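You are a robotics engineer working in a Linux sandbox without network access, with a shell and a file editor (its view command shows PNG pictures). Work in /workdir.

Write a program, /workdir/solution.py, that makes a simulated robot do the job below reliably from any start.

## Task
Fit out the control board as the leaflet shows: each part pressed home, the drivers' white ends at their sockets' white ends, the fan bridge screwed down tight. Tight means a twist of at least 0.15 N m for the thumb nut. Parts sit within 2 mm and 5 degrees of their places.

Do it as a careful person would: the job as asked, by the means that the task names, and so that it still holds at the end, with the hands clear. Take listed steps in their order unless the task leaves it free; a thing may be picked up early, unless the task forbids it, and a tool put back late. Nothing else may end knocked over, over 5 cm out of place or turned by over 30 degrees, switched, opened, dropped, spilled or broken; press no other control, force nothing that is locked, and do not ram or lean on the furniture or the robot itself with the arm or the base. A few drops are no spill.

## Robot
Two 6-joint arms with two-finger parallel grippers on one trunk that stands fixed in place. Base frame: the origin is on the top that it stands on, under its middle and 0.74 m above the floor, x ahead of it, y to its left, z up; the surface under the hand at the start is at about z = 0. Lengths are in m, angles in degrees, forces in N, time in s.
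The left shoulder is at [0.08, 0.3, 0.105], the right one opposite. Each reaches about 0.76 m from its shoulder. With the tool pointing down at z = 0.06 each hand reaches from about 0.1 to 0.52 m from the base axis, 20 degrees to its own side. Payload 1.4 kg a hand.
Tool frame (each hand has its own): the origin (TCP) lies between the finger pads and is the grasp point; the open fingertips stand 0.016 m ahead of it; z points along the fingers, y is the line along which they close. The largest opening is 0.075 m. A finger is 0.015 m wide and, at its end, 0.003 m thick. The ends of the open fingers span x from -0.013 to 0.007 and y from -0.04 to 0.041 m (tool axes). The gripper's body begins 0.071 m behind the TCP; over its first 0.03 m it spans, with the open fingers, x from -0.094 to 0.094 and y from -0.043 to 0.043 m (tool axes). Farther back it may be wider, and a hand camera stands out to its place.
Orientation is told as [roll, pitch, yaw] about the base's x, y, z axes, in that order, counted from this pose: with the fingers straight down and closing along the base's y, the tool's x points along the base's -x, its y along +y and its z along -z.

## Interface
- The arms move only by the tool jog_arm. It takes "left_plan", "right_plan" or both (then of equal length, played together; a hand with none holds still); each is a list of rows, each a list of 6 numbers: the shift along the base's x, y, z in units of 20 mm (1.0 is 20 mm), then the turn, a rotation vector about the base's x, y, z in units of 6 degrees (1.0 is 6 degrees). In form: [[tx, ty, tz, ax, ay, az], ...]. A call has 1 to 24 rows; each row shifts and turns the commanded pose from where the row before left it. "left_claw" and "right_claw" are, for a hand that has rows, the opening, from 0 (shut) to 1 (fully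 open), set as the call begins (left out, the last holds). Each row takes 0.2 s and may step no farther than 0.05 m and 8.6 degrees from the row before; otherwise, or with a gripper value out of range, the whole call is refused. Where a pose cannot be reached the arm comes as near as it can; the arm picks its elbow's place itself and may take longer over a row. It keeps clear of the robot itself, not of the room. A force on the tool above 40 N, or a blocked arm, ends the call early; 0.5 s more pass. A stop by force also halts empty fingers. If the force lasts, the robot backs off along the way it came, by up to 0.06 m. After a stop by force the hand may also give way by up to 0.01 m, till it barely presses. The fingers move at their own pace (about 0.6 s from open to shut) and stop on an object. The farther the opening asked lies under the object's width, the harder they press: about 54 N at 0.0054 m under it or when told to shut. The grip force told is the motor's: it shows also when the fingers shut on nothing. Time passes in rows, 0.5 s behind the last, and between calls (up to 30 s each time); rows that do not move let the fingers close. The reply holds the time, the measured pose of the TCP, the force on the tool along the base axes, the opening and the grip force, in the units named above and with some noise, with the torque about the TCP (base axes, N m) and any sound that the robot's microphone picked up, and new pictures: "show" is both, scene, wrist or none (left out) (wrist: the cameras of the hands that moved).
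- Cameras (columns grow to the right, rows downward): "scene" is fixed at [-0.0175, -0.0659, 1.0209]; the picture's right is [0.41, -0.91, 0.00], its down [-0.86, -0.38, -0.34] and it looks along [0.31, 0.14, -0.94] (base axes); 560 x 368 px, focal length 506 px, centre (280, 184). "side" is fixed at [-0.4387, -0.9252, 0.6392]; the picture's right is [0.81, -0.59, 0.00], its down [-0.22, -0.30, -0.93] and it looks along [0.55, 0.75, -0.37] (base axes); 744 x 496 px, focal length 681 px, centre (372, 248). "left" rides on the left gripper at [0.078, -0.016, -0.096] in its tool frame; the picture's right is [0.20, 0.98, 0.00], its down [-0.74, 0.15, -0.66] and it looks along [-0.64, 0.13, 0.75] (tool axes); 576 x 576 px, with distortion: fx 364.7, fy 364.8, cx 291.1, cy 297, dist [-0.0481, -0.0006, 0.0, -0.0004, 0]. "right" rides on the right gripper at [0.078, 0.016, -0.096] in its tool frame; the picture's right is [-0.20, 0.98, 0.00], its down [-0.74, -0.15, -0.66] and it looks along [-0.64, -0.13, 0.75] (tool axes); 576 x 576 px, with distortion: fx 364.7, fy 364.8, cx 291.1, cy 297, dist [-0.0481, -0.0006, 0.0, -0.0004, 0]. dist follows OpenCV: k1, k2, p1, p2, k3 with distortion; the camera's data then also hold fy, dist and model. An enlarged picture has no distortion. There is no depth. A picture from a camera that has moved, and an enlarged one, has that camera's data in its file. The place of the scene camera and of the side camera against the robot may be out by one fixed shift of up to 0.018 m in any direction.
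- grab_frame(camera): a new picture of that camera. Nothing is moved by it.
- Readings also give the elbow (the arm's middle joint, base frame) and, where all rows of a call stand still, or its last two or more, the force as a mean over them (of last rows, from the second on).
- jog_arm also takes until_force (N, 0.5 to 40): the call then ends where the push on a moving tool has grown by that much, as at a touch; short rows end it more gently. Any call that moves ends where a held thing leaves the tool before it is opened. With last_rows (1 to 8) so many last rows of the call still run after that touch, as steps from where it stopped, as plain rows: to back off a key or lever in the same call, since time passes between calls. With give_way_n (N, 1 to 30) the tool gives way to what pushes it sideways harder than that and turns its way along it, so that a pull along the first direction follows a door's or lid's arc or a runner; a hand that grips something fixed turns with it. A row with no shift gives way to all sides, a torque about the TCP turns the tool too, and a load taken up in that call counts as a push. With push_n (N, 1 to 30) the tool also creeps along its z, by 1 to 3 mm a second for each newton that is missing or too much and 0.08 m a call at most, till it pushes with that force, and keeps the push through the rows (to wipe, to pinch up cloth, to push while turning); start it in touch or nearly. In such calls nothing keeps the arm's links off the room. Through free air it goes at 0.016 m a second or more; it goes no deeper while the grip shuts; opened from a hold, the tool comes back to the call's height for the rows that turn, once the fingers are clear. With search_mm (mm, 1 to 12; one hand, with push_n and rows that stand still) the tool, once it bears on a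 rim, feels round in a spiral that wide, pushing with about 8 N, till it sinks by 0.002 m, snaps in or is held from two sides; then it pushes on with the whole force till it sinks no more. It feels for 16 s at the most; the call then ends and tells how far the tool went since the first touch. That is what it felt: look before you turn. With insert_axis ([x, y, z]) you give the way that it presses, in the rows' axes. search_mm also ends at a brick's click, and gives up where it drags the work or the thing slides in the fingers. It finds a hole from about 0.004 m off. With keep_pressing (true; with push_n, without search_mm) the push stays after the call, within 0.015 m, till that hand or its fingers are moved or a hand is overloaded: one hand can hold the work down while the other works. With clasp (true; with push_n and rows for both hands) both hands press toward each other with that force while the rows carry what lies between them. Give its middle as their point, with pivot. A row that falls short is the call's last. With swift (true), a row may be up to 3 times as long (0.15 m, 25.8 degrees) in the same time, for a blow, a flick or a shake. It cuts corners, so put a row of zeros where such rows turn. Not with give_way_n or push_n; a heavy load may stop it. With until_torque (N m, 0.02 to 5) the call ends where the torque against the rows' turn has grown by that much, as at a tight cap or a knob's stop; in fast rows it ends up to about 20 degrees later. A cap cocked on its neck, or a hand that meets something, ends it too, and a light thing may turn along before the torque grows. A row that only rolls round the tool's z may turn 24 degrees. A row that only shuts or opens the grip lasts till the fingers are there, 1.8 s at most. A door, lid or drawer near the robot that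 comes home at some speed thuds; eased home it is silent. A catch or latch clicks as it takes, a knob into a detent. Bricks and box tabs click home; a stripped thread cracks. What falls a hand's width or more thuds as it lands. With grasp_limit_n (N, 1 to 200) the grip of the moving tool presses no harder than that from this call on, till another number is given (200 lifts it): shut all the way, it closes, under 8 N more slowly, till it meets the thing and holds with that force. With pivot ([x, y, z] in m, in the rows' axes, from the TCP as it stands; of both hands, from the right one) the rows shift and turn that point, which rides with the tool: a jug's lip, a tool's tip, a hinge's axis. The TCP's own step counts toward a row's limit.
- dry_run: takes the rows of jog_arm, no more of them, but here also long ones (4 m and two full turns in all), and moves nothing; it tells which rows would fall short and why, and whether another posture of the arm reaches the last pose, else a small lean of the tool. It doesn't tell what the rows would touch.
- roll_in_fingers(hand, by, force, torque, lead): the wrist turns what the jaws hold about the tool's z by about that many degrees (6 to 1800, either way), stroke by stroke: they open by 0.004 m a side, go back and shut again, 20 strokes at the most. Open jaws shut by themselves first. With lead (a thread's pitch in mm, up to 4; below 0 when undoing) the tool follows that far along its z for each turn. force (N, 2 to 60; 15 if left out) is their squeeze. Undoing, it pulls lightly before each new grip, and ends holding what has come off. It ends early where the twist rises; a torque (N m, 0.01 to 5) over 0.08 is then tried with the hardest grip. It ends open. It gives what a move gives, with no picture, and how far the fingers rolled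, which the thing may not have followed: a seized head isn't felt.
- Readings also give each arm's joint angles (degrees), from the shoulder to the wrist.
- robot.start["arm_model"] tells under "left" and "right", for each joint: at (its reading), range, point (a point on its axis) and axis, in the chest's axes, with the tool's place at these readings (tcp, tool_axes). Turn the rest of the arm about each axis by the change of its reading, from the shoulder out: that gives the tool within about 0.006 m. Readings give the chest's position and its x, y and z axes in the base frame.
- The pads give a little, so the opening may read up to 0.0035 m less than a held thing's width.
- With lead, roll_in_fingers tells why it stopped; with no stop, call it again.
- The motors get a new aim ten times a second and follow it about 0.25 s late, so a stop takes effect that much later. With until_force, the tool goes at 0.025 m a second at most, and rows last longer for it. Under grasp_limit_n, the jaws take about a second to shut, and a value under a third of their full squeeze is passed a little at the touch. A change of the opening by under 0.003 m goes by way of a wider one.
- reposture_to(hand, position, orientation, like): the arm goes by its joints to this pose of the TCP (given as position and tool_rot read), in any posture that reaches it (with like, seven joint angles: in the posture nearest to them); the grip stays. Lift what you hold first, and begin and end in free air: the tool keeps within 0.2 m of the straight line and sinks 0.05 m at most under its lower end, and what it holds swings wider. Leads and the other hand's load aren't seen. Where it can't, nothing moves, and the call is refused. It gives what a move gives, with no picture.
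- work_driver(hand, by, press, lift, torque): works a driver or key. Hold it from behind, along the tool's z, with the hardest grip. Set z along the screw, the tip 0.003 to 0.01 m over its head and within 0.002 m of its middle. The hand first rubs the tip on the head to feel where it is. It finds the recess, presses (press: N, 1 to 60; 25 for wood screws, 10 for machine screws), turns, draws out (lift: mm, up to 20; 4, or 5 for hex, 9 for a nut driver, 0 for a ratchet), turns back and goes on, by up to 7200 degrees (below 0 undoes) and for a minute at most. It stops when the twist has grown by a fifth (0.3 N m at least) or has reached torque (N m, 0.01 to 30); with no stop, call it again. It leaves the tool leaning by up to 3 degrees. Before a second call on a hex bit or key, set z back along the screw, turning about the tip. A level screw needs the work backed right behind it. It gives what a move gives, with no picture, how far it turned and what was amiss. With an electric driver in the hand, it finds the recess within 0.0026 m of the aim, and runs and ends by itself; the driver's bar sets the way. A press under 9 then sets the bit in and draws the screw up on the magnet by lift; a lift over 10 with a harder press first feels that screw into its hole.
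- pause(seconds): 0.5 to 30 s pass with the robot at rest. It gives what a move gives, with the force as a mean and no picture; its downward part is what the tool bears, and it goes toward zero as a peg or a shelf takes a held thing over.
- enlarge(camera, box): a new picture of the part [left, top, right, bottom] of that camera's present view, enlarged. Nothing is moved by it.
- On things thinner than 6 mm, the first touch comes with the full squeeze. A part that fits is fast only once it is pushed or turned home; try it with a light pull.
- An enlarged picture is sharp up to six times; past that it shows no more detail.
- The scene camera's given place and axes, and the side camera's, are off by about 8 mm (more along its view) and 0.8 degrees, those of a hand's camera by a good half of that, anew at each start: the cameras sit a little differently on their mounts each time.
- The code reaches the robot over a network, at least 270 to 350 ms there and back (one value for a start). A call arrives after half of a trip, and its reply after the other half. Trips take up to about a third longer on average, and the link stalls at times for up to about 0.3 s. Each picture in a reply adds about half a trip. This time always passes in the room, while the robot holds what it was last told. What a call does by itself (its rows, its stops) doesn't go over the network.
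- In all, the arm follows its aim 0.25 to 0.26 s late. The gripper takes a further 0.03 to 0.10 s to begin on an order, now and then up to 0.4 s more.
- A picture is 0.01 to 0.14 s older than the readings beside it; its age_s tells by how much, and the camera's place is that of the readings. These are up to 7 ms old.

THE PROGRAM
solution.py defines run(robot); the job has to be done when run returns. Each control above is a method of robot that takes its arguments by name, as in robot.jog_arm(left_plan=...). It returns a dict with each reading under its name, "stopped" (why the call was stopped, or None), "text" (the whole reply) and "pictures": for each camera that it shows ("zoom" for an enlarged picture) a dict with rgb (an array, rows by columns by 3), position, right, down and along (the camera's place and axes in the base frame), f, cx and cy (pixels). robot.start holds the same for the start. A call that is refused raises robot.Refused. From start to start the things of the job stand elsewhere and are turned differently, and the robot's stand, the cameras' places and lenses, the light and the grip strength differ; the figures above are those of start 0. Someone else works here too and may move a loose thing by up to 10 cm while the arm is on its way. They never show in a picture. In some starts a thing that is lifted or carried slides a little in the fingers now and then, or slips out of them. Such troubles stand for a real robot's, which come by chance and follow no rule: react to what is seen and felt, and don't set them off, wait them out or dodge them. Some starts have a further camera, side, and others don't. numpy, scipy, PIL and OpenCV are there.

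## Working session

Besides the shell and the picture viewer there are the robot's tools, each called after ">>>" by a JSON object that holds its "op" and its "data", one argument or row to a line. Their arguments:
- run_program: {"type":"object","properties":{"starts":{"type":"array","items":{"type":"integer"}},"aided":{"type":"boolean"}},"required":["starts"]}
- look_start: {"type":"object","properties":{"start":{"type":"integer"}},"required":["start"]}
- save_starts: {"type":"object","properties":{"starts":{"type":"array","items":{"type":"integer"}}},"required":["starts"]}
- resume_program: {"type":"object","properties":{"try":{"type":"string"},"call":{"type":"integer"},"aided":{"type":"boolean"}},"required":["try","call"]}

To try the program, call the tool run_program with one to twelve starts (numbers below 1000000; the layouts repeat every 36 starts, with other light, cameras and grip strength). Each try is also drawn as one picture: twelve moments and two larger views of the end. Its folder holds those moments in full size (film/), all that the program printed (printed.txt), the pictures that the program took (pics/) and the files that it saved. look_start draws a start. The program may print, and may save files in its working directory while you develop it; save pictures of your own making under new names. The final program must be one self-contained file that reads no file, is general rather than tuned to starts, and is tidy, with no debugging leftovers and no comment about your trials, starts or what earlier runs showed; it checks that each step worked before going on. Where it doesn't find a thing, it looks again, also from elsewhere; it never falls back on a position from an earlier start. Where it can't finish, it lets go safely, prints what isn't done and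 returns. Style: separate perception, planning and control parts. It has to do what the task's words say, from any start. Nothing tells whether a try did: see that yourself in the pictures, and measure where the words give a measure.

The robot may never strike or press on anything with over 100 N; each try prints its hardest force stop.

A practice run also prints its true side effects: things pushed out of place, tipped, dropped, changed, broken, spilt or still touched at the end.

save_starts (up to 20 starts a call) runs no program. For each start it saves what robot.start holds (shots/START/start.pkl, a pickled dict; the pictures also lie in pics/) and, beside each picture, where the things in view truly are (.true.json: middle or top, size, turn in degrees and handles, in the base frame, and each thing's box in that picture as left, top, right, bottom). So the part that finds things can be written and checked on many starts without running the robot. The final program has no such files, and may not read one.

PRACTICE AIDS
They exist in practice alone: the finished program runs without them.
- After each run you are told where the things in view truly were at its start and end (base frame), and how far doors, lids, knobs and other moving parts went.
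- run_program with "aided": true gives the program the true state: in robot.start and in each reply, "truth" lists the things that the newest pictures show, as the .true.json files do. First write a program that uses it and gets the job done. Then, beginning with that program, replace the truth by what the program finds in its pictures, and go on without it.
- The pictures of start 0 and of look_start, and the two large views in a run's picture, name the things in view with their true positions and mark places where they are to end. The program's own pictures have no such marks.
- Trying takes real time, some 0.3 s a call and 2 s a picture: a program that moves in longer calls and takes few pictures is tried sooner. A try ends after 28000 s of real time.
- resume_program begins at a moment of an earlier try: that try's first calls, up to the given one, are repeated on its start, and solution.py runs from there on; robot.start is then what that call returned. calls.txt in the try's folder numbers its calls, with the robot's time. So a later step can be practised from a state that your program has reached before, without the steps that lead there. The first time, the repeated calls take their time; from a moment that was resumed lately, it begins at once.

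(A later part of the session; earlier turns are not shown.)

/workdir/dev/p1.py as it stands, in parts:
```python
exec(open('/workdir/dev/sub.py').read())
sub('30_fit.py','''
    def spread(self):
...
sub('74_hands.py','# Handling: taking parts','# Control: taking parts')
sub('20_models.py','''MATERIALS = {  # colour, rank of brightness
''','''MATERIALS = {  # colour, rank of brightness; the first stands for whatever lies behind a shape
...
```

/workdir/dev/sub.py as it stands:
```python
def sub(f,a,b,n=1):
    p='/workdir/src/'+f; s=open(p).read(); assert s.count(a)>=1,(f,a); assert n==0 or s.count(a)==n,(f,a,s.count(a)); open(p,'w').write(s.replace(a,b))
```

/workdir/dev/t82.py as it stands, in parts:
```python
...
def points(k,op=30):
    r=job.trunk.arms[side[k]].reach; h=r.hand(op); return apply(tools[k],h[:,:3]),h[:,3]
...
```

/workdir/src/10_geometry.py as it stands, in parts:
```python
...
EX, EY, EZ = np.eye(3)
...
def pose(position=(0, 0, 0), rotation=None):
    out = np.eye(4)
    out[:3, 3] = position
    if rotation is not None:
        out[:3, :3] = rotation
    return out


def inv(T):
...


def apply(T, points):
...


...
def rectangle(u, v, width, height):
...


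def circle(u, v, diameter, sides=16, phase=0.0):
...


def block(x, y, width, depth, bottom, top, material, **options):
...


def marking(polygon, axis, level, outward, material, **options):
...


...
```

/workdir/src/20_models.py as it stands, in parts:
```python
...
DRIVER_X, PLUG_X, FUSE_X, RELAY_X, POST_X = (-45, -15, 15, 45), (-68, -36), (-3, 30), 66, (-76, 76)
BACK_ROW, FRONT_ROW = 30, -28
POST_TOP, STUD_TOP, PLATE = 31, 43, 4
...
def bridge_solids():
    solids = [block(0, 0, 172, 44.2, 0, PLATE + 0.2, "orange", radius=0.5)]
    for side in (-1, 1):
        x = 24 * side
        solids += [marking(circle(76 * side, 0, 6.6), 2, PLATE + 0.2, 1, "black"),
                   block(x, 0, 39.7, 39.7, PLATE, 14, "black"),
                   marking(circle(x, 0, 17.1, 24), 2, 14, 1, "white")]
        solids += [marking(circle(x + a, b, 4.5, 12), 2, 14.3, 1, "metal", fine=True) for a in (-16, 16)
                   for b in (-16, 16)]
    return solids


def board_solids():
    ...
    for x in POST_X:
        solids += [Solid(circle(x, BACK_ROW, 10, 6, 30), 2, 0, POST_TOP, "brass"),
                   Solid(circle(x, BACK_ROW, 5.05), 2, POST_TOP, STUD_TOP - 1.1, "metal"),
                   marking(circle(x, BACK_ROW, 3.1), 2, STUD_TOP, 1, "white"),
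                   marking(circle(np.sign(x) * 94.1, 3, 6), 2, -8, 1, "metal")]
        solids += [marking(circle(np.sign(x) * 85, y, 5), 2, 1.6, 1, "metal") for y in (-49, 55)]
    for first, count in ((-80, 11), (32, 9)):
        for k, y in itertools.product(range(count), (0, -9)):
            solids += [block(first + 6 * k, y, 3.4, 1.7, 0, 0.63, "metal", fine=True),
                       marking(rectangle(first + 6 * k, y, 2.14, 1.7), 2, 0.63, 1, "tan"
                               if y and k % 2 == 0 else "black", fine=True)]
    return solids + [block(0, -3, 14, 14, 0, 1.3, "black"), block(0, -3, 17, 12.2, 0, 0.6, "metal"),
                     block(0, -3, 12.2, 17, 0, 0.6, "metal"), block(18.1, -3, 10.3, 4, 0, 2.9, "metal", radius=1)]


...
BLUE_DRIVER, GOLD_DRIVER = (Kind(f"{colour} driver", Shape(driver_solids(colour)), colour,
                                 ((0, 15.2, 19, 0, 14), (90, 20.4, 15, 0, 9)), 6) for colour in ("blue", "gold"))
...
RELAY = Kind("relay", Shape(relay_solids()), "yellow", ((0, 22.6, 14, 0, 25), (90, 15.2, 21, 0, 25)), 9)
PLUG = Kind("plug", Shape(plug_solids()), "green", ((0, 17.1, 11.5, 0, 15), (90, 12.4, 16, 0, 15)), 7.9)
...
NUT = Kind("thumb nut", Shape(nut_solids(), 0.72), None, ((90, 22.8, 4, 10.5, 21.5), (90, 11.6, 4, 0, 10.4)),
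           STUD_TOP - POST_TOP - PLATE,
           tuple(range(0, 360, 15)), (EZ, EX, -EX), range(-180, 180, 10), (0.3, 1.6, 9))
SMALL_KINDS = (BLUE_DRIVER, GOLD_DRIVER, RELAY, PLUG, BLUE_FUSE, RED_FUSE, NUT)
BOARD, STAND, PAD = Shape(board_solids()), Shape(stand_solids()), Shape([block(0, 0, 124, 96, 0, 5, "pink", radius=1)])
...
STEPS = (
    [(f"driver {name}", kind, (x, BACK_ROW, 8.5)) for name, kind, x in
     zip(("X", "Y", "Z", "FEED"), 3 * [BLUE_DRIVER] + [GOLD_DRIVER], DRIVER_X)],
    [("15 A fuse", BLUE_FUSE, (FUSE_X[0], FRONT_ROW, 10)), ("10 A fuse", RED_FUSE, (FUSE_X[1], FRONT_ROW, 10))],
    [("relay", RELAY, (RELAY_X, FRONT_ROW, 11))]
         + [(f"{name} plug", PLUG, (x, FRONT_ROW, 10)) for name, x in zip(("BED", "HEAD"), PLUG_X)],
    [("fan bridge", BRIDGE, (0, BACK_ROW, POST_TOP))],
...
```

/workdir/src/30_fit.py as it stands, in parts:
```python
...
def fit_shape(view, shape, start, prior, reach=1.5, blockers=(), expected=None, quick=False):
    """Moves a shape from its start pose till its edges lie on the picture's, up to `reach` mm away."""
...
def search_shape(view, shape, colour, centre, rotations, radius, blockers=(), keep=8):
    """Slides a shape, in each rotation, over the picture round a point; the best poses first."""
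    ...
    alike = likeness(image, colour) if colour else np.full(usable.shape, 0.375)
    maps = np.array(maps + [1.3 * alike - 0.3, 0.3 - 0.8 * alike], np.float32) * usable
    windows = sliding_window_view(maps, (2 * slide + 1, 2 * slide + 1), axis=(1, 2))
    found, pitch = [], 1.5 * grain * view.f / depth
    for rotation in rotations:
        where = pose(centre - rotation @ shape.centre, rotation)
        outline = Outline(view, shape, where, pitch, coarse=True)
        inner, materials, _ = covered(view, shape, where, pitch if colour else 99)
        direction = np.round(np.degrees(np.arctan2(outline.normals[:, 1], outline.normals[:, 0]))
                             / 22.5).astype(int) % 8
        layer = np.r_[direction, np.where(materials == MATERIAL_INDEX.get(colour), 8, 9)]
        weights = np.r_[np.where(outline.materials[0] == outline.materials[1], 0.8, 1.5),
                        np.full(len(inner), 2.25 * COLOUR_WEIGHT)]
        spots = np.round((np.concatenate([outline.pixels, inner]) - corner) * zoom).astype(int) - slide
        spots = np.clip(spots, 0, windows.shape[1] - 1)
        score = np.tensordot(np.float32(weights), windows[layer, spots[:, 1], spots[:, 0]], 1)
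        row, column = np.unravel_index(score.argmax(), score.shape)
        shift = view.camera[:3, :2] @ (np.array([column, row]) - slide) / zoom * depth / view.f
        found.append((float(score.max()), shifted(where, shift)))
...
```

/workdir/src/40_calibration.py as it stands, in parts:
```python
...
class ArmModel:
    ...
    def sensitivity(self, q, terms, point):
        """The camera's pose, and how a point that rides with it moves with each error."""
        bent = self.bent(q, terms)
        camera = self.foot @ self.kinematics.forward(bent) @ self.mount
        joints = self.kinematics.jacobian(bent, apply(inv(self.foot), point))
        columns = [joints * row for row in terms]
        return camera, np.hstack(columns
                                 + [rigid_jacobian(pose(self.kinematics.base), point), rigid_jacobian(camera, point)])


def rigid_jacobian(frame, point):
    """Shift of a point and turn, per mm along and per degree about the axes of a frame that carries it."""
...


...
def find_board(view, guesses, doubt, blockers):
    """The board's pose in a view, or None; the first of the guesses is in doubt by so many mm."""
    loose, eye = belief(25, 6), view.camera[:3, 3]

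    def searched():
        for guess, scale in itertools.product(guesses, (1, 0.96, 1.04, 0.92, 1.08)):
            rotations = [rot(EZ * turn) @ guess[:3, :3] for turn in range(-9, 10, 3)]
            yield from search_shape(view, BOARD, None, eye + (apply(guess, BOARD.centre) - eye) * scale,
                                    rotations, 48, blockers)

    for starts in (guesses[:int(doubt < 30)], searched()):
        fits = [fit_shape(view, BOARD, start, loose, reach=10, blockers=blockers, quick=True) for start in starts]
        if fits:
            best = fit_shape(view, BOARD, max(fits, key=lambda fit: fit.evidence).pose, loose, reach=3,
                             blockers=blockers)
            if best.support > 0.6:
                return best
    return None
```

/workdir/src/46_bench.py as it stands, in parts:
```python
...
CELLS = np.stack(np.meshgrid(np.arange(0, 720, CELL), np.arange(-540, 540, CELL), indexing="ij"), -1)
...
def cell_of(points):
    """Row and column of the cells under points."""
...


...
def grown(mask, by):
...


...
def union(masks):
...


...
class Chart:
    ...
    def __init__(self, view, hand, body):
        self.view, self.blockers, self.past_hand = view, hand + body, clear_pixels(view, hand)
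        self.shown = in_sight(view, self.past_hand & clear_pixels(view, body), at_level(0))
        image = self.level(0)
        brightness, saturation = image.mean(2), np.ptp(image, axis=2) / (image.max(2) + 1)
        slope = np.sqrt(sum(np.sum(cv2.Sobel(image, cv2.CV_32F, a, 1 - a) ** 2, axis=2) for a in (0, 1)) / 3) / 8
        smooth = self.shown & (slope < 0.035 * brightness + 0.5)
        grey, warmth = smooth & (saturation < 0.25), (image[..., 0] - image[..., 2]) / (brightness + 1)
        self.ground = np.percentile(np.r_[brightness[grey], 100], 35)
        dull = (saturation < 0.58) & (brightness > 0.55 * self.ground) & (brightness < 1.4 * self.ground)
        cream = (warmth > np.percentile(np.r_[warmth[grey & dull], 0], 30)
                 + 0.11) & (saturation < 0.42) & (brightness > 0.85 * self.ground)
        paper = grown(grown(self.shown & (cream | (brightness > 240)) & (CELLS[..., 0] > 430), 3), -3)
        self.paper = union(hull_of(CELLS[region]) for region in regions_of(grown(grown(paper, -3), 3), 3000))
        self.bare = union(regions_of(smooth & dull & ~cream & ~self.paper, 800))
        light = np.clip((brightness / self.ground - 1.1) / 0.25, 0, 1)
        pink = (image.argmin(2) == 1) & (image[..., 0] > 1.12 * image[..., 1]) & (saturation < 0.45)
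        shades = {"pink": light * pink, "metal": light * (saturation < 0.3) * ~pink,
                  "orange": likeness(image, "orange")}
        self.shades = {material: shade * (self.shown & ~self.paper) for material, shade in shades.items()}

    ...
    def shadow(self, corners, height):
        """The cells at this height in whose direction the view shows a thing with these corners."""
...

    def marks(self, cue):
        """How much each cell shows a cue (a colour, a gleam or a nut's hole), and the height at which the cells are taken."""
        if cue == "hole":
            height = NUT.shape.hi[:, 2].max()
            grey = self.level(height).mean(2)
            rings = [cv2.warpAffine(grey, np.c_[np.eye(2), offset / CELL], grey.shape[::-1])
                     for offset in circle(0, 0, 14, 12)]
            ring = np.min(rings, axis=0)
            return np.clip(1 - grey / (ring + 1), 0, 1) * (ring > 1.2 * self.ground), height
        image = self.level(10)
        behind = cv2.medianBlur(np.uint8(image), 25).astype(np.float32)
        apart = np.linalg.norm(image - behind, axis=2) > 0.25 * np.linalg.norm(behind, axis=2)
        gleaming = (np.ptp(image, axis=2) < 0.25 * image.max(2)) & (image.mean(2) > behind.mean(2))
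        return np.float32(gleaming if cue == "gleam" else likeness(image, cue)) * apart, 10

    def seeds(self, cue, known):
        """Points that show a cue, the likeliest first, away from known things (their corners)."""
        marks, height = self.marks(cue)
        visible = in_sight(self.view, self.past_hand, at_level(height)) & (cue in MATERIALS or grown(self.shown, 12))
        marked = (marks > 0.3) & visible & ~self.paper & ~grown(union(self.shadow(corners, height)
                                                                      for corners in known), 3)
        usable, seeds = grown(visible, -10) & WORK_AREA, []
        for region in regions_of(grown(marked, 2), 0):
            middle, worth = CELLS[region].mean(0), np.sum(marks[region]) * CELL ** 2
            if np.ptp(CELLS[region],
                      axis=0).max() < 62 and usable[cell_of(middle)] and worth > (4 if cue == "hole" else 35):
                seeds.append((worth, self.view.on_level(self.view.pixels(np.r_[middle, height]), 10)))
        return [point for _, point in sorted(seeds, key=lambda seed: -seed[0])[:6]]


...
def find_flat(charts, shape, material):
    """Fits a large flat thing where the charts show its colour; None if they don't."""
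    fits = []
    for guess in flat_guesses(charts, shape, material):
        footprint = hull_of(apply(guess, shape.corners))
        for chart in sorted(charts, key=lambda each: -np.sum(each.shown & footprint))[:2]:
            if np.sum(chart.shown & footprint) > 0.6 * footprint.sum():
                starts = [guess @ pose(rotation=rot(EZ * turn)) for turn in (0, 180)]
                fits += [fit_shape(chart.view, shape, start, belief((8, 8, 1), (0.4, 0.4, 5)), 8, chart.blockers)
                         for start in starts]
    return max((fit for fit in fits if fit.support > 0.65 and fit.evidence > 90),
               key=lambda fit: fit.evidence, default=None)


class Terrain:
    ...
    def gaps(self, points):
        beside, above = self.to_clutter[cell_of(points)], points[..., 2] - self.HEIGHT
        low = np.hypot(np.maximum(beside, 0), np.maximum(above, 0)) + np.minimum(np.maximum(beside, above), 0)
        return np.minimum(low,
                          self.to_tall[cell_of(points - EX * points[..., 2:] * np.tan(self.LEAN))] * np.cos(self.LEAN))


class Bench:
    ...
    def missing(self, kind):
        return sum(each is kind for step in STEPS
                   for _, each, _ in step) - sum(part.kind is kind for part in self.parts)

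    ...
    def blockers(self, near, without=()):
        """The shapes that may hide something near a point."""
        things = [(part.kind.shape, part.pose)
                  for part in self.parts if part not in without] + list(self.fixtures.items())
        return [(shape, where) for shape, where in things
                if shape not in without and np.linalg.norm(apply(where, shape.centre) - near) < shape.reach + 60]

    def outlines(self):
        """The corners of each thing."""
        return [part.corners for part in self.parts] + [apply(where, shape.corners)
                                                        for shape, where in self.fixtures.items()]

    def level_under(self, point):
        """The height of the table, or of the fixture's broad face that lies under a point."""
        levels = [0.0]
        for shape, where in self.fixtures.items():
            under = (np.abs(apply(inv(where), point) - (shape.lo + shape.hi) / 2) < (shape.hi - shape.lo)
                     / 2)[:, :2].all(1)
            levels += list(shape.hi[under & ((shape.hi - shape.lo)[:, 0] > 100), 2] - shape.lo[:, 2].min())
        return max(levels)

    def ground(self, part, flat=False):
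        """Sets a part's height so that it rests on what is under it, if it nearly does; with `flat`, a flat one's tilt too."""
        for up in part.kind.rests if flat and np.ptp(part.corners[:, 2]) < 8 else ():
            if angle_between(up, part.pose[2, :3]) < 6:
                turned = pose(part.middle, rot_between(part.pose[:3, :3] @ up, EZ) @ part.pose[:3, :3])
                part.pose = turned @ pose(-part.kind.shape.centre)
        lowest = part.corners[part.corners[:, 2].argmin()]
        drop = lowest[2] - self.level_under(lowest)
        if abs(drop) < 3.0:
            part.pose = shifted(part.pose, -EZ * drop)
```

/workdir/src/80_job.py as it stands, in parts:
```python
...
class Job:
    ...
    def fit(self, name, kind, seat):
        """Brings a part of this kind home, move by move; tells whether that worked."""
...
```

```bash
cd /workdir; cat > tmp/ed1.py <<'EOF'
exec(open('/workdir/dev/sub.py').read())
f='20_models.py'
sub(f,'''        solids += [marking(circle(x + a, b, 4.5, 12), 2, 14.3, 1, "metal", fine=True) for a in (-16, 16)
                   for b in (-16, 16)]''','''        solids += [marking(circle(x + a, b, 4.5, 12), 2, 14.3, 1, "metal", fine=True)
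                   for a in (-16, 16) for b in (-16, 16)]''')
sub(f,'''            solids += [block(first + 6 * k, y, 3.4, 1.7, 0, 0.63, "metal", fine=True),
                       marking(rectangle(first + 6 * k, y, 2.14, 1.7), 2, 0.63, 1, "tan"
                               if y and k % 2 == 0 else "black", fine=True)]''','''            colour = "tan" if y and k % 2 == 0 else "black"
            solids += [block(first + 6 * k, y, 3.4, 1.7, 0, 0.63, "metal", fine=True),
                       marking(rectangle(first + 6 * k, y, 2.14, 1.7), 2, 0.63, 1, colour, fine=True)]''')
sub(f,'''           STUD_TOP - POST_TOP - PLATE,
           tuple(range(0, 360, 15)), (EZ, EX, -EX), range(-180, 180, 10), (0.3, 1.6, 9))''','''           STUD_TOP - POST_TOP - PLATE, tuple(range(0, 360, 15)), (EZ, EX, -EX), range(-180, 180, 10), (0.3, 1.6, 9))''')
sub(f,'''    [("relay", RELAY, (RELAY_X, FRONT_ROW, 11))]
         + [(f"{name} plug", PLUG, (x, FRONT_ROW, 10)) for name, x in zip(("BED", "HEAD"), PLUG_X)],''','''    [("relay", RELAY, (RELAY_X, FRONT_ROW, 11)),
     ("BED plug", PLUG, (PLUG_X[0], FRONT_ROW, 10)), ("HEAD plug", PLUG, (PLUG_X[1], FRONT_ROW, 10))],''')
sub(f,'''    [(f"driver {name}", kind, (x, BACK_ROW, 8.5)) for name, kind, x in
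     zip(("X", "Y", "Z", "FEED"), 3 * [BLUE_DRIVER] + [GOLD_DRIVER], DRIVER_X)],''','''    [(f"driver {name}", kind, (x, BACK_ROW, 8.5))
     for name, kind, x in zip(("X", "Y", "Z", "FEED"), 3 * [BLUE_DRIVER] + [GOLD_DRIVER], DRIVER_X)],''')
f='30_fit.py'
sub(f,'''        direction = np.round(np.degrees(np.arctan2(outline.normals[:, 1], outline.normals[:, 0]))
                             / 22.5).astype(int) % 8
''','''        heading = np.degrees(np.arctan2(outline.normals[:, 1], outline.normals[:, 0]))
        direction = np.round(heading / 22.5).astype(int) % 8
''')
f='40_calibration.py'
sub(f,'''        columns = [joints * row for row in terms]
        return camera, np.hstack(columns
                                 + [rigid_jacobian(pose(self.kinematics.base), point), rigid_jacobian(camera, point)])''','''        frames = pose(self.kinematics.base), camera
        return camera, np.hstack([joints * row for row in terms] + [rigid_jacobian(frame, point) for frame in frames])''')
sub(f,'''            yield from search_shape(view, BOARD, None, eye + (apply(guess, BOARD.centre) - eye) * scale,
                                    rotations, 48, blockers)''','''            centre = eye + (apply(guess, BOARD.centre) - eye) * scale
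            yield from search_shape(view, BOARD, None, centre, rotations, 48, blockers)''')
sub(f,'''            best = fit_shape(view, BOARD, max(fits, key=lambda fit: fit.evidence).pose, loose, reach=3,
                             blockers=blockers)''','''            rough = max(fits, key=lambda fit: fit.evidence)
            best = fit_shape(view, BOARD, rough.pose, loose, reach=3, blockers=blockers)''')
f='46_bench.py'
sub(f,'''        cream = (warmth > np.percentile(np.r_[warmth[grey & dull], 0], 30)
                 + 0.11) & (saturation < 0.42) & (brightness > 0.85 * self.ground)''','''        warm = warmth > np.percentile(np.r_[warmth[grey & dull], 0], 30) + 0.11
        cream = warm & (saturation < 0.42) & (brightness > 0.85 * self.ground)''')
sub(f,'''"""How much each cell shows a cue (a colour, a gleam or a nut's hole), and the height at which the cells are taken."""''','''"""How much each cell shows a cue (a colour, a gleam or a nut's hole), and the height of those cells."""''')
sub(f,'''        marked = (marks > 0.3) & visible & ~self.paper & ~grown(union(self.shadow(corners, height)
                                                                      for corners in known), 3)''','''        explained = grown(union(self.shadow(corners, height) for corners in known), 3)
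        marked = (marks > 0.3) & visible & ~self.paper & ~explained''')
sub(f,'''            if np.ptp(CELLS[region],
                      axis=0).max() < 62 and usable[cell_of(middle)] and worth > (4 if cue == "hole" else 35):''','''            size = np.ptp(CELLS[region], axis=0).max()
            if size < 62 and usable[cell_of(middle)] and worth > (4 if cue == "hole" else 35):''')
sub(f,'''    return max((fit for fit in fits if fit.support > 0.65 and fit.evidence > 90),
               key=lambda fit: fit.evidence, default=None)''','''    good = [fit for fit in fits if fit.support > 0.65 and fit.evidence > 90]
    return max(good, key=lambda fit: fit.evidence, default=None)''')
sub(f,'''        return np.minimum(low,
                          self.to_tall[cell_of(points - EX * points[..., 2:] * np.tan(self.LEAN))] * np.cos(self.LEAN))''','''        tall = self.to_tall[cell_of(points - EX * points[..., 2:] * np.tan(self.LEAN))] * np.cos(self.LEAN)
        return np.minimum(low, tall)''')
sub(f,'''        return sum(each is kind for step in STEPS
                   for _, each, _ in step) - sum(part.kind is kind for part in self.parts)''','''        wanted = sum(each is kind for step in STEPS for _, each, _ in step)
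        return wanted - sum(part.kind is kind for part in self.parts)''')
sub(f,'''        things = [(part.kind.shape, part.pose)
                  for part in self.parts if part not in without] + list(self.fixtures.items())
        return [(shape, where) for shape, where in things
''','''        parts = [(part.kind.shape, part.pose) for part in self.parts if part not in without]
        return [(shape, where) for shape, where in parts + list(self.fixtures.items())
''')
sub(f,'''        return [part.corners for part in self.parts] + [apply(where, shape.corners)
                                                        for shape, where in self.fixtures.items()]''','''        fixtures = [apply(where, shape.corners) for shape, where in self.fixtures.items()]
        return [part.corners for part in self.parts] + fixtures''')
sub(f,'''            under = (np.abs(apply(inv(where), point) - (shape.lo + shape.hi) / 2) < (shape.hi - shape.lo)
                     / 2)[:, :2].all(1)
            levels += list(shape.hi[under & ((shape.hi - shape.lo)[:, 0] > 100), 2] - shape.lo[:, 2].min())''','''            middles, sizes = (shape.lo + shape.hi) / 2, shape.hi - shape.lo
            under = (np.abs(apply(inv(where), point) - middles) < sizes / 2)[:, :2].all(1)
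            levels += list(shape.hi[under & (sizes[:, 0] > 100), 2] - shape.lo[:, 2].min())''')
sub(f,'''"""Sets a part's height so that it rests on what is under it, if it nearly does; with `flat`, a flat one's tilt too."""''','''"""Rests a part on what is under it, if it nearly does; with `flat`, a flat one is levelled too."""''')
EOF
python3 tmp/ed1.py; cat src/50_space.py src/55_grasps.py
```

```text
# ======================================================================================
# Planning: free space, routes and viewpoints
# ======================================================================================

DOWN = np.diag([-1.0, 1.0, -1.0])


def box_between(where, lo, hi):
    """A box is the pose of its middle and its half sizes."""
    return where @ pose((np.asarray(lo) + hi) / 2), (np.asarray(hi, float) - lo) / 2


def bounding_boxes(shape, where):
    return [box_between(where, shape.lo.min(0), shape.hi.max(0))]


def solid_boxes(shape, where):
    return [box_between(where, lo, hi) for lo, hi in zip(shape.lo, shape.hi) if hi[2] - lo[2] > 1.5]


def box_blockers(boxes):
    return [(Shape([block(0, 0, 2 * half[0], 2 * half[1], -half[2], half[2], "black")]), where)
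            for where, half in boxes]


def box_gaps(points, radii, boxes, within):
    """For each set of spheres, the least distance to each box (`within` at most)."""
    gaps = np.full((len(points), len(boxes)), float(within))
    flat = points.reshape(-1, 3)
    owner, radii = np.repeat(np.arange(len(points)), points.shape[1]), np.tile(radii, len(points))
    low = np.flatnonzero(flat[:, 2] - radii < 50 + within)
    sets = [(flat[rows], owner[rows], radii[rows], flat[rows].T.copy()) for rows in (low, slice(None))]
    for k, (where, half) in enumerate(boxes):
        middle, extent = where[:3, 3], np.abs(where[:3, :3]) @ half + within
        spots, owners, sizes, axes = sets[int(middle[2] + extent[2] > 50 + within)]
        near = np.flatnonzero(np.abs(axes[0] - middle[0]) < extent[0] + sizes)
        near = near[(np.abs(spots[near, 1:] - middle[1:]) < extent[1:] + sizes[near, None]).all(1)]
        beyond = np.abs((spots[near] - middle) @ where[:3, :3]) - half
        distance = np.linalg.norm(np.maximum(beyond, 0), axis=1) + np.minimum(beyond.max(1), 0)
        np.minimum.at(gaps[:, k], owners[near], distance - sizes[near])
    return gaps


def finger_points(opening, shut_to):
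    """Points on the outer faces of the open fingers and on the edges of their inner faces when shut."""
    points = []
    for z in (16, 14.5, 11, 7, 3, -2, -8, -15, -23, -32, -41, -52, -69):
        back, front, inner, outer = (np.interp(-z, -FINGER[:, 0], column) for column in FINGER.T[1:])
        across = np.linspace(back, front, int((front - back) / (3.5 + 0.14 * (16 - z))) + 2)
        for side in (-1, 1):
            points += [(x, side * (opening / 2 + outer), z) for x in across]
            points += [(x, side * (shut_to / 2 + inner), z) for x in (back, front)]
    return points


class Reach:
    """Where one arm can go, and how close it then comes to the things around; it shuns joints that gave trouble."""

    def __init__(self, model, terrain):
        self.model, self.kinematics, self.terrain, self.shunned = model, model.kinematics, terrain, []
        self.side = np.sign(self.kinematics.base[1])

    def hand(self, opening, shut_to=None, load=None):
        """Spheres in the tool's frame that cover the hand, and a load (shape, pose) in it."""
        points = finger_points(opening, opening if shut_to is None else shut_to)
        points += [(x, y, z) for x in (-94, -69, -44, -19, 6) for y in (-45, -22, 0, 22, 45) for z in (-69, -90)]
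        points += list(apply(self.model.told_mount, list(itertools.product((-11, 0, 11), (-11, 0, 11), (0, -14, -28)))))
        points = np.array(points)
        radii = 0.03 * np.maximum(np.linalg.norm(points - (0, 0, 10), axis=1) - 20, 0)
        extra = [(-44, 0, -115, 34), (-44, 0, -140, 34), (10, 0, -135, 10), (35, 0, -128, 10), (60, 0, -120, 10)]
        if load is not None:
            shape, where = load
            lo, hi = shape.lo.min(0), shape.hi.max(0)
            grid = itertools.product(*(np.linspace(a, b, int((b - a) / 14) + 2) for a, b in zip(lo, hi)))
            extra += [(*point, 0.5) for point in apply(where, list(grid))]
        return np.r_[np.c_[points, radii], extra]

    def limbs(self, tools):
        return apply(self.model.foot, self.kinematics.limbs(inv(self.model.foot) @ tools))

    def gaps(self, tools, hand, boxes, within):
        """Distances of hand and arm to each box, the terrain, the arm itself and the table, for a stack of tool poses."""
        points = np.einsum("kij,nj->kni", tools[:, :3, :3], hand[:, :3]) + tools[:, None, :3, 3]
        limbs = self.limbs(tools)
        forearm = [limbs[:, 1] + share * (limbs[:, 2] - limbs[:, 1]) for share in (0.3, 0.55, 0.8)]
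        arm = np.concatenate([limbs[:, 1:], np.stack(forearm, 1)], 1)
        spheres, radii = np.concatenate([points, arm], 1), np.r_[hand[:, 3], 50, 46, 40, 42, 36, 36, 36]
        table = (spheres[..., 2] - radii).min(1)
        upper = limbs[:, 1] - limbs[:, 0]
        from_shoulder = points[:, ::4] - limbs[:, :1]
        share = np.clip(np.einsum("kni,ki->kn", from_shoulder, upper) / self.kinematics.upper ** 2, 0, 1)
        own = (np.linalg.norm(from_shoulder - share[..., None] * upper[:, None], axis=2) - hand[::4, 3]
               - np.interp(share, (0.15, 0.3), (38, 30))).min(1)
        terrain = (self.terrain.gaps(spheres) - radii).min(1)
        return np.minimum(np.c_[box_gaps(spheres, radii, boxes, within), terrain, own, table], within)

    def joint_costs(self, tools):
        joints = self.model.rough_joints(tools)
        margin = self.kinematics.margin(joints)
        shunned = sum(3.5 * (np.abs(joints - q).max(-1) < 12) for q in self.shunned)
        folded = np.maximum(joints[..., 2] - 140, 0) / 10
        return np.where((margin > 2.5) & (folded < 1.7),
                        (np.maximum(9 - margin, 0) / 6) ** 2 + folded ** 2 + shunned, np.inf)

    def sway(self, tools):
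        """A cost for fine work with the elbow so straight that the arm sways."""
        return np.nan_to_num(np.maximum(72 - self.model.rough_joints(tools)[:, 2], 0) / 12) ** 2

    def blind(self, tools, point, boxes):
        """For each tool pose, whether a box stands between the camera and a point."""
        sights = unit((tools @ self.model.mount)[:, :3, 3] - point)
        along = point + sights[:, None] * np.arange(20, 120, 7)[:, None]
        return box_gaps(along, np.full(along.shape[1], 3.0), boxes, 1.0).min(1, initial=1) < 0

    def costs(self, tools, hand, boxes, lift=0.0, comfort=6.0, table=True, least=0.2):
        """How awkward each tool pose is, with a straight lift from it: 0 in open space, infinite where it can't be had."""
        costs = self.joint_costs(tools) + np.minimum(self.joint_costs(pose(EZ * lift) @ tools), 12)
        for rows in np.array_split(np.flatnonzero(np.isfinite(costs)), np.isfinite(costs).sum() // 400 + 1):
            if len(rows):
                gaps = self.gaps(tools[rows], hand, boxes, comfort)[:, :None if table else -1]
                costs[rows] += np.where(gaps.min(1) > least, 2 * np.sum((1 - gaps / comfort) ** 2, axis=1), np.inf)
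        return costs

    def limb_boxes(self, q, girth):
        limbs = self.limbs(self.model.tool(q))
        return [box_between(pose(a, rot_between(EZ, b - a)), np.full(3, -girth), girth + EZ * np.linalg.norm(b - a))
                for a, b in zip(limbs[:-1], limbs[1:])]

    def bulk(self, q):
        """Boxes round the arm as it stands, for the other arm to keep clear of."""
        tool = self.model.tool(q)
        hand = [box_between(tool, (-100, -65, -150), (15, 65, 16)), box_between(tool, (0, -40, -140), (115, 40, -80))]
        return hand + self.limb_boxes(q, 45)

    def lifted(self, q, shift):
        """Joints with the tool shifted, as nearly as the arm can."""
        moved = self.kinematics.joints(shifted(self.kinematics.forward(q), shift))
        return np.clip(q if np.isnan(moved).any() else moved, *(self.kinematics.range + (1.5, -1.5)).T)

    def ways(self, start, goal, hand):
        """Ways from joints to joints: straight, then raised and drawn in more and more, then by detours."""
        steps = int(max(np.abs(goal - start).max() / 6, 2)) + 1
        swell = np.sin(np.linspace(0, np.pi, steps))[:, None]
        chance = np.random.default_rng(0)
        plain = [(np.zeros(6), *option)
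                 for option in sorted(itertools.product((0, 50, 110), (0, 48, 66, 100, 160)), key=sum)]
        detours = [(chance.normal(0, 8 + k / 4, 6), 0, 66) for k in range(60)]
        for bulge, inward, level in plain + detours:
            way = [start]
            for q, share in zip(np.linspace(start, goal, steps) + swell * bulge, np.minimum(2 * swell, 1)):
                tool = self.model.tool(q)
                lowest = (apply(tool, hand[:, :3])[:, 2] - hand[:, 3]).min()
                outward = unit((tool[:3, 3] - self.kinematics.base) * (1, 1, 0))
                way.append(self.lifted(q, EZ * max(level - lowest, 0) - outward * inward * share))
            yield np.array(way + [goal])

    def route(self, start, goal, hand, boxes, margin=14.0):
        """The first way that keeps the margin, or else the clearest that will do."""
        best = (4 - margin, None)
        for way in self.ways(start, goal, hand):
            tools = np.array([self.model.tool(q) for q in resample(way, self.kinematics, 0.35)])
            gaps = self.gaps(tools, hand, boxes, margin).min(1)
            run = np.r_[0, np.cumsum(np.linalg.norm(np.diff(tools[:, :3, 3], axis=0), axis=1))]
            wanted = np.minimum(margin, np.minimum(gaps[0] + 0.2 * run, gaps[-1] + 0.2 * (run[-1] - run)) - 1)
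            slack = np.nan_to_num(gaps - wanted, nan=-99).min()
            if slack >= 0:
                return way
            best = max(best, (slack, way), key=lambda option: option[0])
        return best[1]

    def viewpoints(self, target, distances, boxes, margin=20.0, sight=(0.0, -0.33, 1.0)):
        """Tool poses from which the camera has a free sight of a point, and the directions of sight."""
        turns = itertools.product(range(-40, 50, 10), (-30, -15, 0, 15, 30), range(-180, 180, 20))
        rotations = Rotation.from_euler("yxz", list(turns), degrees=True).as_matrix() @ DOWN
        ray = self.model.mount[:3, :3] @ unit(np.array(sight))
        rotations = rotations[(rotations @ ray)[:, 2] < -0.6]
        tools = np.tile(np.eye(4), (len(distances), len(rotations), 1, 1))
        tools[..., :3, :3] = rotations
        for row, distance in zip(tools, distances):
            row[:, :3, 3] = target - rotations @ (self.model.mount[:3, 3] + ray * distance)
        tools = tools.reshape(-1, 4, 4)
        tools = tools[self.joint_costs(tools) < 0.3]
        tools = tools[self.gaps(tools, self.hand(FULL_OPENING)[::2], boxes, margin).min(1) >= margin]
        sights = tools[:, :3, :3] @ ray
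        along = target - sights[:, None] * np.arange(24, min(distances), 10)[:, None]
        apart = box_gaps(target[None, None], np.zeros(1), boxes, 9.0)[0] > 2
        free = (box_gaps(along, np.full(along.shape[1], 8.0), boxes, 1.0)[:, apart] > 0).all(1)
        return tools[free], sights[free]


def resample(way, kinematics, pace=1.0, ease=False):
    """Joint angles along a way, a row's step apart at most; with `ease`, gentler at both ends."""
    dense = np.concatenate([np.linspace(a, b, int(np.abs(b - a).max() / 2) + 1, endpoint=False)
                            for a, b in zip(way[:-1], way[1:])] + [way[-1:]])
    tools = [kinematics.forward(q) for q in dense]
    sizes = [max(np.divide(pose_gap(a, b), (40, 7.5)).max(), 1e-6) for a, b in zip(tools[:-1], tools[1:])]
    run = np.r_[0, np.cumsum(np.maximum(sizes, np.abs(np.diff(dense, axis=0)).max(1) / 10))] / pace
    count = int(np.ceil(run[-1])) + 2 * ease
    speeds = np.minimum(1.0,
                        0.35 * np.minimum(np.arange(count), np.arange(count)[::-1]) + 0.3) if ease else np.ones(count)
    marks = np.r_[0, np.cumsum(speeds)] / speeds.sum() * run[-1]
    return np.column_stack([np.interp(marks, run, column) for column in dense.T])


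# ======================================================================================
# Planning: grasps, and setting a part down to grasp it anew
# ======================================================================================

SPARE_OPENING, RELEASE_OPENING = 11.0, 5.0
SET_DOWN_COST = 8.0
STROKE_STEP = 6


@dataclass
class Grasps:
    """Tool poses in a part's frame; those of one `family` differ by a shift only."""
    poses: np.ndarray
    widths: np.ndarray
    costs: np.ndarray
    family: np.ndarray


def beside_finger(points, places, margin):
    """Which points, shifted to each place (x, z) in the tool's frame, lie within a finger's outline."""
    x, z = points[:, 0] + places[:, :1], points[:, 2] + places[:, 1:]
    back, front = (np.interp(-z, -FINGER[:, 0], FINGER[:, k]) for k in (1, 2))
    return (z < 16 + margin) & (z > -6) & (x > back - margin) & (x < front + margin)


def lowest_places(kind, R, face_middle):
    """For a part that rests flat, the places of a face's middle in the tool's frame at which the fingertips just clear the table."""
    places = []
    for up in kind.rests:
        slope, height = up @ R, up @ face_middle - (kind.shape.corners @ up).min()
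        if height < 4 and abs(slope[1]) < 0.1 and slope[2] < -0.4:
            places += [(x, np.max((height - 0.9 + (FINGER_CORNERS - EX * x) @ slope) / slope[2]))
                       for x in np.arange(-12, 8, 1.0)]
    return places


@lru_cache(maxsize=None)
def grasps_of(kind):
    rows, flips = [], (0,) if 180 in kind.turns else (0, 180)
    for family, ((heading, width, length, bottom, top), flip, lean) in enumerate(itertools.product(kind.holds, flips, kind.leans)):
        closing, middle = rot(EZ * (heading + flip)) @ EX, EZ * (top + bottom) / 2
        approach = rot(closing * lean) @ -EZ
        R = np.column_stack([np.cross(closing, approach), closing, approach])
        usual = list(itertools.product(np.arange(-12, 7, 2.0), np.arange(0, 19, 1.5)))
        places = np.array(usual + lowest_places(kind, R, middle))
        grid = np.array(list(itertools.product(np.linspace(-0.47, 0.47, 15) * length, np.linspace(-0.47, 0.47, 15) * (top - bottom))))
        face = np.outer(grid[:, 0], np.cross(EZ, closing)) + np.outer(grid[:, 1], EZ)
        wider = kind.shape.corners[np.abs(kind.shape.corners @ closing) > width / 2 + 1] - middle
        on_pad, in_the_way = beside_finger(face @ R, places, -0.5), beside_finger(wider @ R, places, 1.5).any(1)
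        share = on_pad.mean(1) + 1e-6
        askew = np.abs(on_pad @ grid[:, 0]) / (share * len(grid))
        costs = (45 / (share * length * (top - bottom))) ** 2 + (askew / 4) ** 2 + 2.0 * (1 - share) ** 2
        costs += (min(abs(lean), 60) / 60) ** 2 + ((places[:, 1] - 9) / 14) ** 2 + 99 * in_the_way
        limits = np.where(np.arange(len(places)) < len(usual), min(costs.min() + 2.8, 30), 12)
        for k in np.flatnonzero(costs < limits):
            rows.append((pose(middle - R @ (places[k, 0], 0, places[k, 1]), R), width, costs[k], family))
    return Grasps(*(np.array(column) for column in zip(*rows)))


def pinches_of(kind, where):
    """Rough grasps from above, across a part in any direction, for when its faces can't be had."""
    corners, body = apply(where, kind.shape.corners), apply(where, EZ * np.mean(kind.holds[0][3:]))
    bottom, top = corners[:, 2].min(), corners[:, 2].max()
    pad = np.array([(x, 0, z) for z in range(4, 17) for x in np.linspace(-6, 5, 12)])
    rows, along = [], where[:3, np.abs(where[2, :3]).argmin()]
    depths = {min(top - bottom - 0.8, depth) for depth in (7, 13)}
    for heading, lean, roll, depth in itertools.product(range(0, 360, 10), range(-50, 51, 5), (0, -13, 13), depths):
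        R = rot(EZ * (heading + np.degrees(np.arctan2(along[1], along[0])))) @ rot(EY * lean) @ DOWN @ rot(EX * roll)
        across, points = corners @ R[:, 1], pad @ R.T
        lowest = points[:, 2].min()
        origin = (body - points[points[:, 2] < lowest + depth].mean(0)) * (1, 1, 0) + EZ * (top - depth - lowest)
        origin += R[:, 1] * ((across.max() + across.min()) / 2 - origin @ R[:, 1])
        skew = np.degrees(np.arccos(min(np.abs(R[:, 1] @ where[:3, :3]).max(), 1)))
        cost = (skew / 20) ** 2 + (lean / 40) ** 2 + (roll / 8) ** 2 + 10 / depth
        if np.ptp(across) < 60:
            rows.append((inv(where) @ pose(origin, R), np.ceil(np.ptp(across)), cost, len(rows)))
    return Grasps(*(np.array(column) for column in zip(*rows)))


def grasp_costs(reach, grasps, where, boxes, spare, lift, among=True, comfort=6.0):
    """The cost of each grasp (or of those among them) on a part that has this pose and is to be lifted so high."""
    costs = np.full(len(grasps.poses), np.inf)
    wanted = among & np.isfinite(floor_costs(grasps, where))
    for width in np.unique(grasps.widths[wanted]):
        rows = np.flatnonzero(wanted & (grasps.widths == width))
        costs[rows] = reach.costs(where @ grasps.poses[rows], reach.hand(width + spare, width), boxes, lift, comfort)
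    return costs


def floor_costs(grasps, where):
    """The part of each grasp's cost that comes from the table alone, roughly."""
    body = [(-94, 28, -52, 3), (-94, 45, -90, 4), (86, 27, -89, 3), (104, 27, -110, 4)]
    x, y, z, margin = np.array([(x, 5, z, 0) for x, _, z in FINGER_CORNERS] + body).T
    up = (where @ grasps.poses)[:, 2, :, None]
    gaps = (up[:, 0] * x - np.abs(up[:, 1]) * (y + grasps.widths[:, None] / 2) + up[:, 2] * z + up[:, 3]
            - margin).min(1)
    return np.where(gaps > 0.2, 2 * np.maximum(1 - gaps / 6, 0) ** 2, np.inf)


def way_out(kind, where, board):
    """The level shift that frees a part which is caught under the printed board; zero if it isn't caught."""
    corners, lo, hi = apply(inv(board) @ where, kind.shape.corners), BOARD.lo[0, :2], BOARD.hi[0, :2]
    if not np.any((corners[:, 2] < -3) & np.all((corners[:, :2] > lo - 1) & (corners[:, :2] < hi + 1), axis=1)):
        return np.zeros(3)
    lengths = np.r_[hi - corners[:, :2].min(0), corners[:, :2].max(0) - lo]
    return board[:3, :3] @ (EX, EY, -EX, -EY)[lengths.argmin()] * (lengths.min() + 6)


def resting_pose(kind, spot, up, heading):
    R = rot(EZ * heading) @ rot_between(up, EZ)
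    middle = R @ kind.shape.centre
    return pose((spot[0] - middle[0], spot[1] - middle[1], -(kind.shape.corners @ R[2]).min()), R)


def slanted(kind, up, where):
    """An axis of rest, leaned toward the one that is up now by no more than lets the part tip the rest of the way."""
    aside = where[2, :3] - up * (up @ where[2, :3])
    corners = kind.shape.corners - kind.shape.centre
    height = -(corners @ up).min()
    foot = -(corners[corners @ up < 0.7 - height] @ unit(aside)).min()
    return unit(up + aside * np.clip(0.5 * foot / height, 0, 0.18))


@dataclass
class Move:
    """One arm takes a part from the source and leaves it at the target; `cost` counts later moves too."""
    cost: float
    arm: int
    grasp: np.ndarray
    width: float
    spare: float
    source: np.ndarray
    target: np.ndarray
    final: bool
    rough: bool = False


class MovePlanner:
    """Finds the next move of a part toward its place; `boxes` holds the obstacles for each arm."""

    def __init__(self, reaches, kind, grasps, boxes, board, spots, spare):
        self.reaches, self.kind, self.grasps, self.boxes = reaches, kind, grasps, boxes
        self.board, self.spots, self.spare = board, spots, spare

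    def best_turns(self, where, cost_of):
        """For each arm and grasp, the least cost over the part's like poses, and the pose that has it."""
        poses = like_poses(self.kind, where)
        costs = np.array([[cost_of(reach, boxes, each) for reach, boxes in zip(self.reaches, self.boxes)]
                          for each in poses])
        return costs.min(0), poses[costs.argmin(0)]

    def taking(self, where, comfort=6.0):
        slide = way_out(self.kind, where, self.board)

        def cost_of(reach, boxes, source):
            costs = grasp_costs(reach, self.grasps, source, boxes, self.spare, 12, comfort=comfort)
            for share in (0.33, 0.67, 1) if slide.any() else ():
                costs += np.minimum(grasp_costs(reach, self.grasps, shifted(source, share * slide), boxes, 0, 12,
                                                costs < np.inf), 30) / 3
            rows = np.flatnonzero(costs < np.inf)
            tools = source @ self.grasps.poses[rows]
            costs[rows] += 5 * reach.blind(pose(30 * EZ) @ tools, apply(source, self.kind.shape.centre), boxes)
            costs[rows] += np.minimum(reach.sway(tools), 12) * slide.any()
            return costs
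        return self.best_turns(where, cost_of)

    def seating(self, seat):
        def cost_of(reach, boxes, goal):
            home = grasp_costs(reach, self.grasps, goal, boxes, RELEASE_OPENING, self.kind.pins + 4)
            partly = grasp_costs(reach, self.grasps, shifted(goal, EZ * (self.kind.pins - 4)), boxes, RELEASE_OPENING,
                                 8, np.isinf(home))
            costs = np.minimum(home, partly + 4)
            rows = np.flatnonzero(costs < np.inf)
            entries = shifted(goal, EZ * (self.kind.pins + 3)) @ self.grasps.poses[rows]
            costs[rows] += np.minimum(reach.sway(entries), 5) + 5 * reach.blind(entries, goal[:3, 3] + EZ * 3, boxes)
            return costs
        return self.best_turns(seat, cost_of)

    def cheapest(self, table, sources, target, final):
        arm, grasp = np.unravel_index(table.argmin(), table.shape)
        return Move(float(table[arm, grasp]) + SET_DOWN_COST * (not final), arm, self.grasps.poses[grasp],
                    self.grasps.widths[grasp],
                    self.spare, sources[arm, grasp], target[arm, grasp] if final else target, final)

    def through(self, values, sources, rests):
        """The cheapest way to each resting pose, given what each arm's grasps have cost so far."""
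        moves = []
        for up in rests:
            poses = np.array([resting_pose(self.kind, spot, up, heading) for spot in self.spots
                              for heading in range(0, 360, 20)])
            costs = np.full((len(poses),) + values.shape, np.inf, np.float32)
            for arm, (reach, boxes) in enumerate(zip(self.reaches, self.boxes)):
                total = values[arm] + self.grasps.costs + floor_costs(self.grasps, poses[0])
                order = np.argsort(total)[:np.isfinite(total).sum()]
                chosen = order[np.unique(self.grasps.family[order], return_index=True)[1]]
                for width in np.unique(self.grasps.widths[chosen]):
                    rows = chosen[self.grasps.widths[chosen] == width]
                    tools = (poses[:, None] @ self.grasps.poses[rows]).reshape(-1, 4, 4)
                    found = reach.costs(tools, reach.hand(width + SPARE_OPENING)[::-3], boxes, 25,
                                        comfort=16, table=False)
                    costs[:, arm, rows] = found.reshape(len(poses), -1) + total[rows]
            moves += [self.cheapest(table, sources, where, False) for where, table in zip(poses, costs)]
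        return moves

    def aside(self, where, slant=0.0):
        """The best move that sets the part down elsewhere, or None; set down on a slant, it tips the rest of the way."""
        rests = [unit(up + slant * where[2, :3]) for up in self.kind.rests] + [-EZ] * int(where[2, 2] < -0.9)
        moves = self.through(*self.taking(where), rests) if self.spots else []
        return min((move for move in moves if move.cost < np.inf),
                   key=lambda move: move.cost - 12 * move.target[2, 2], default=None)

    def clear_away(self, where, possible):
        """A rough move that takes the part, as it lies, to where there is more room; `possible` vets each arm's tool poses."""
        costs, sources = self.taking(where, 16)
        vetted, ranks = np.full(costs.shape, np.inf), (costs + self.grasps.costs).ravel()
        for arm, k in zip(*np.unravel_index(np.argsort(ranks)[:min(np.isfinite(ranks).sum(), 300)], costs.shape)):
            if np.isfinite(vetted).sum() < 4 and possible(arm, sources[arm, k] @ self.grasps.poses[k]):
                vetted[arm, k] = costs[arm, k]
        moves = [move
                 for move in self.through(vetted, sources, [where[2, :3]]) if move.cost < np.inf] if self.spots else []
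        regular = MovePlanner(self.reaches, self.kind, grasps_of(self.kind), self.boxes, self.board, [], SPARE_OPENING)

        def ease(move):
            return np.sum(np.exp(-(regular.taking(move.target)[0] + regular.grasps.costs) / 3))
        moves = sorted(moves, key=lambda move: move.cost)[:8]
        return replace(min(moves, key=lambda move: move.cost - np.log(ease(move) + 1e-9)),
                       rough=True) if moves else None

    def toward(self, where, seat, tried):
        """The first move of the cheapest plan of up to three moves, or None; it shuns rests that were tried."""
        kind, (taking, sources), (seating, goals) = self.kind, self.taking(where), self.seating(seat)
        best = self.cheapest(taking + self.grasps.costs + seating, sources, goals, True)
        if best.cost > 1.5 * SET_DOWN_COST and self.spots:
            firsts = [replace(first, cost=first.cost + 5 * sum(up @ first.target[2, :3] > 0.8 for up in tried))
                      for first in self.through(taking, sources, [slanted(kind, up, where) for up in kind.rests])]
            lasts = self.through(seating, goals, kind.rests)
            onward = [last.cost - SET_DOWN_COST for last in lasts]
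            best = min([best] + [replace(first, cost=first.cost + rest) for first, rest in zip(firsts, onward)],
                       key=lambda move: move.cost)
            for first, last in sorted(zip(firsts, lasts), key=lambda pair: pair[0].cost)[:30:3]:
                if best.cost > max(first.cost + 1.5 * SET_DOWN_COST, 3.5 * SET_DOWN_COST):
                    seconds = self.through(*self.taking(last.target), [slanted(kind, kind.rests[0], last.target)])
                    rest = min(second.cost + rest for second, rest in zip(seconds, onward))
                    best = min(best, replace(first, cost=first.cost + rest), key=lambda move: move.cost)
        return best if best.cost < np.inf else None


def plan_stroke(reach, seat, boxes):
    """The longest clockwise run of tool poses round a nut that stands on its stud, and its worth."""
    runs = []
    for lean in range(-18, 19, 6):
        grasp = pose(EZ * 16, rot(EY * lean) @ DOWN) @ pose(EZ * -7)
        ring = np.array([seat @ pose(rotation=rot(-EZ * turn)) @ grasp for turn in range(0, 720, STROKE_STEP)])
        blocked = reach.costs(ring, reach.hand(NUT.holds[0][1] + SPARE_OPENING), boxes, NUT.pins) > 1.2
        runs += [(len(run) * STROKE_STEP - 4 * abs(lean), run[1:]) for run in np.split(ring, np.flatnonzero(blocked))]
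    return max(runs, key=lambda run: run[0])


def free_spots(boxes, terrain, near, radius, count=4):
    """Places on the table with most room round them, some way apart, where a part of this radius can lie."""
    grid = np.array(list(itertools.product(range(175, 460, 15), range(-330, 331, 15), [2.0])))
    room = np.minimum(box_gaps(grid[:, None], np.zeros(1), boxes, radius + 90).min(1), terrain.gaps(grid))
    worth = np.where(room > radius + 16, room - 0.1 * np.linalg.norm(grid - near, axis=1), -np.inf)
    spots = []
    while len(spots) < count and worth.max() > -np.inf:
        spots.append(grid[worth.argmax()])
        worth[np.linalg.norm(grid - spots[-1], axis=1) < 85] = -np.inf
    return spots
```

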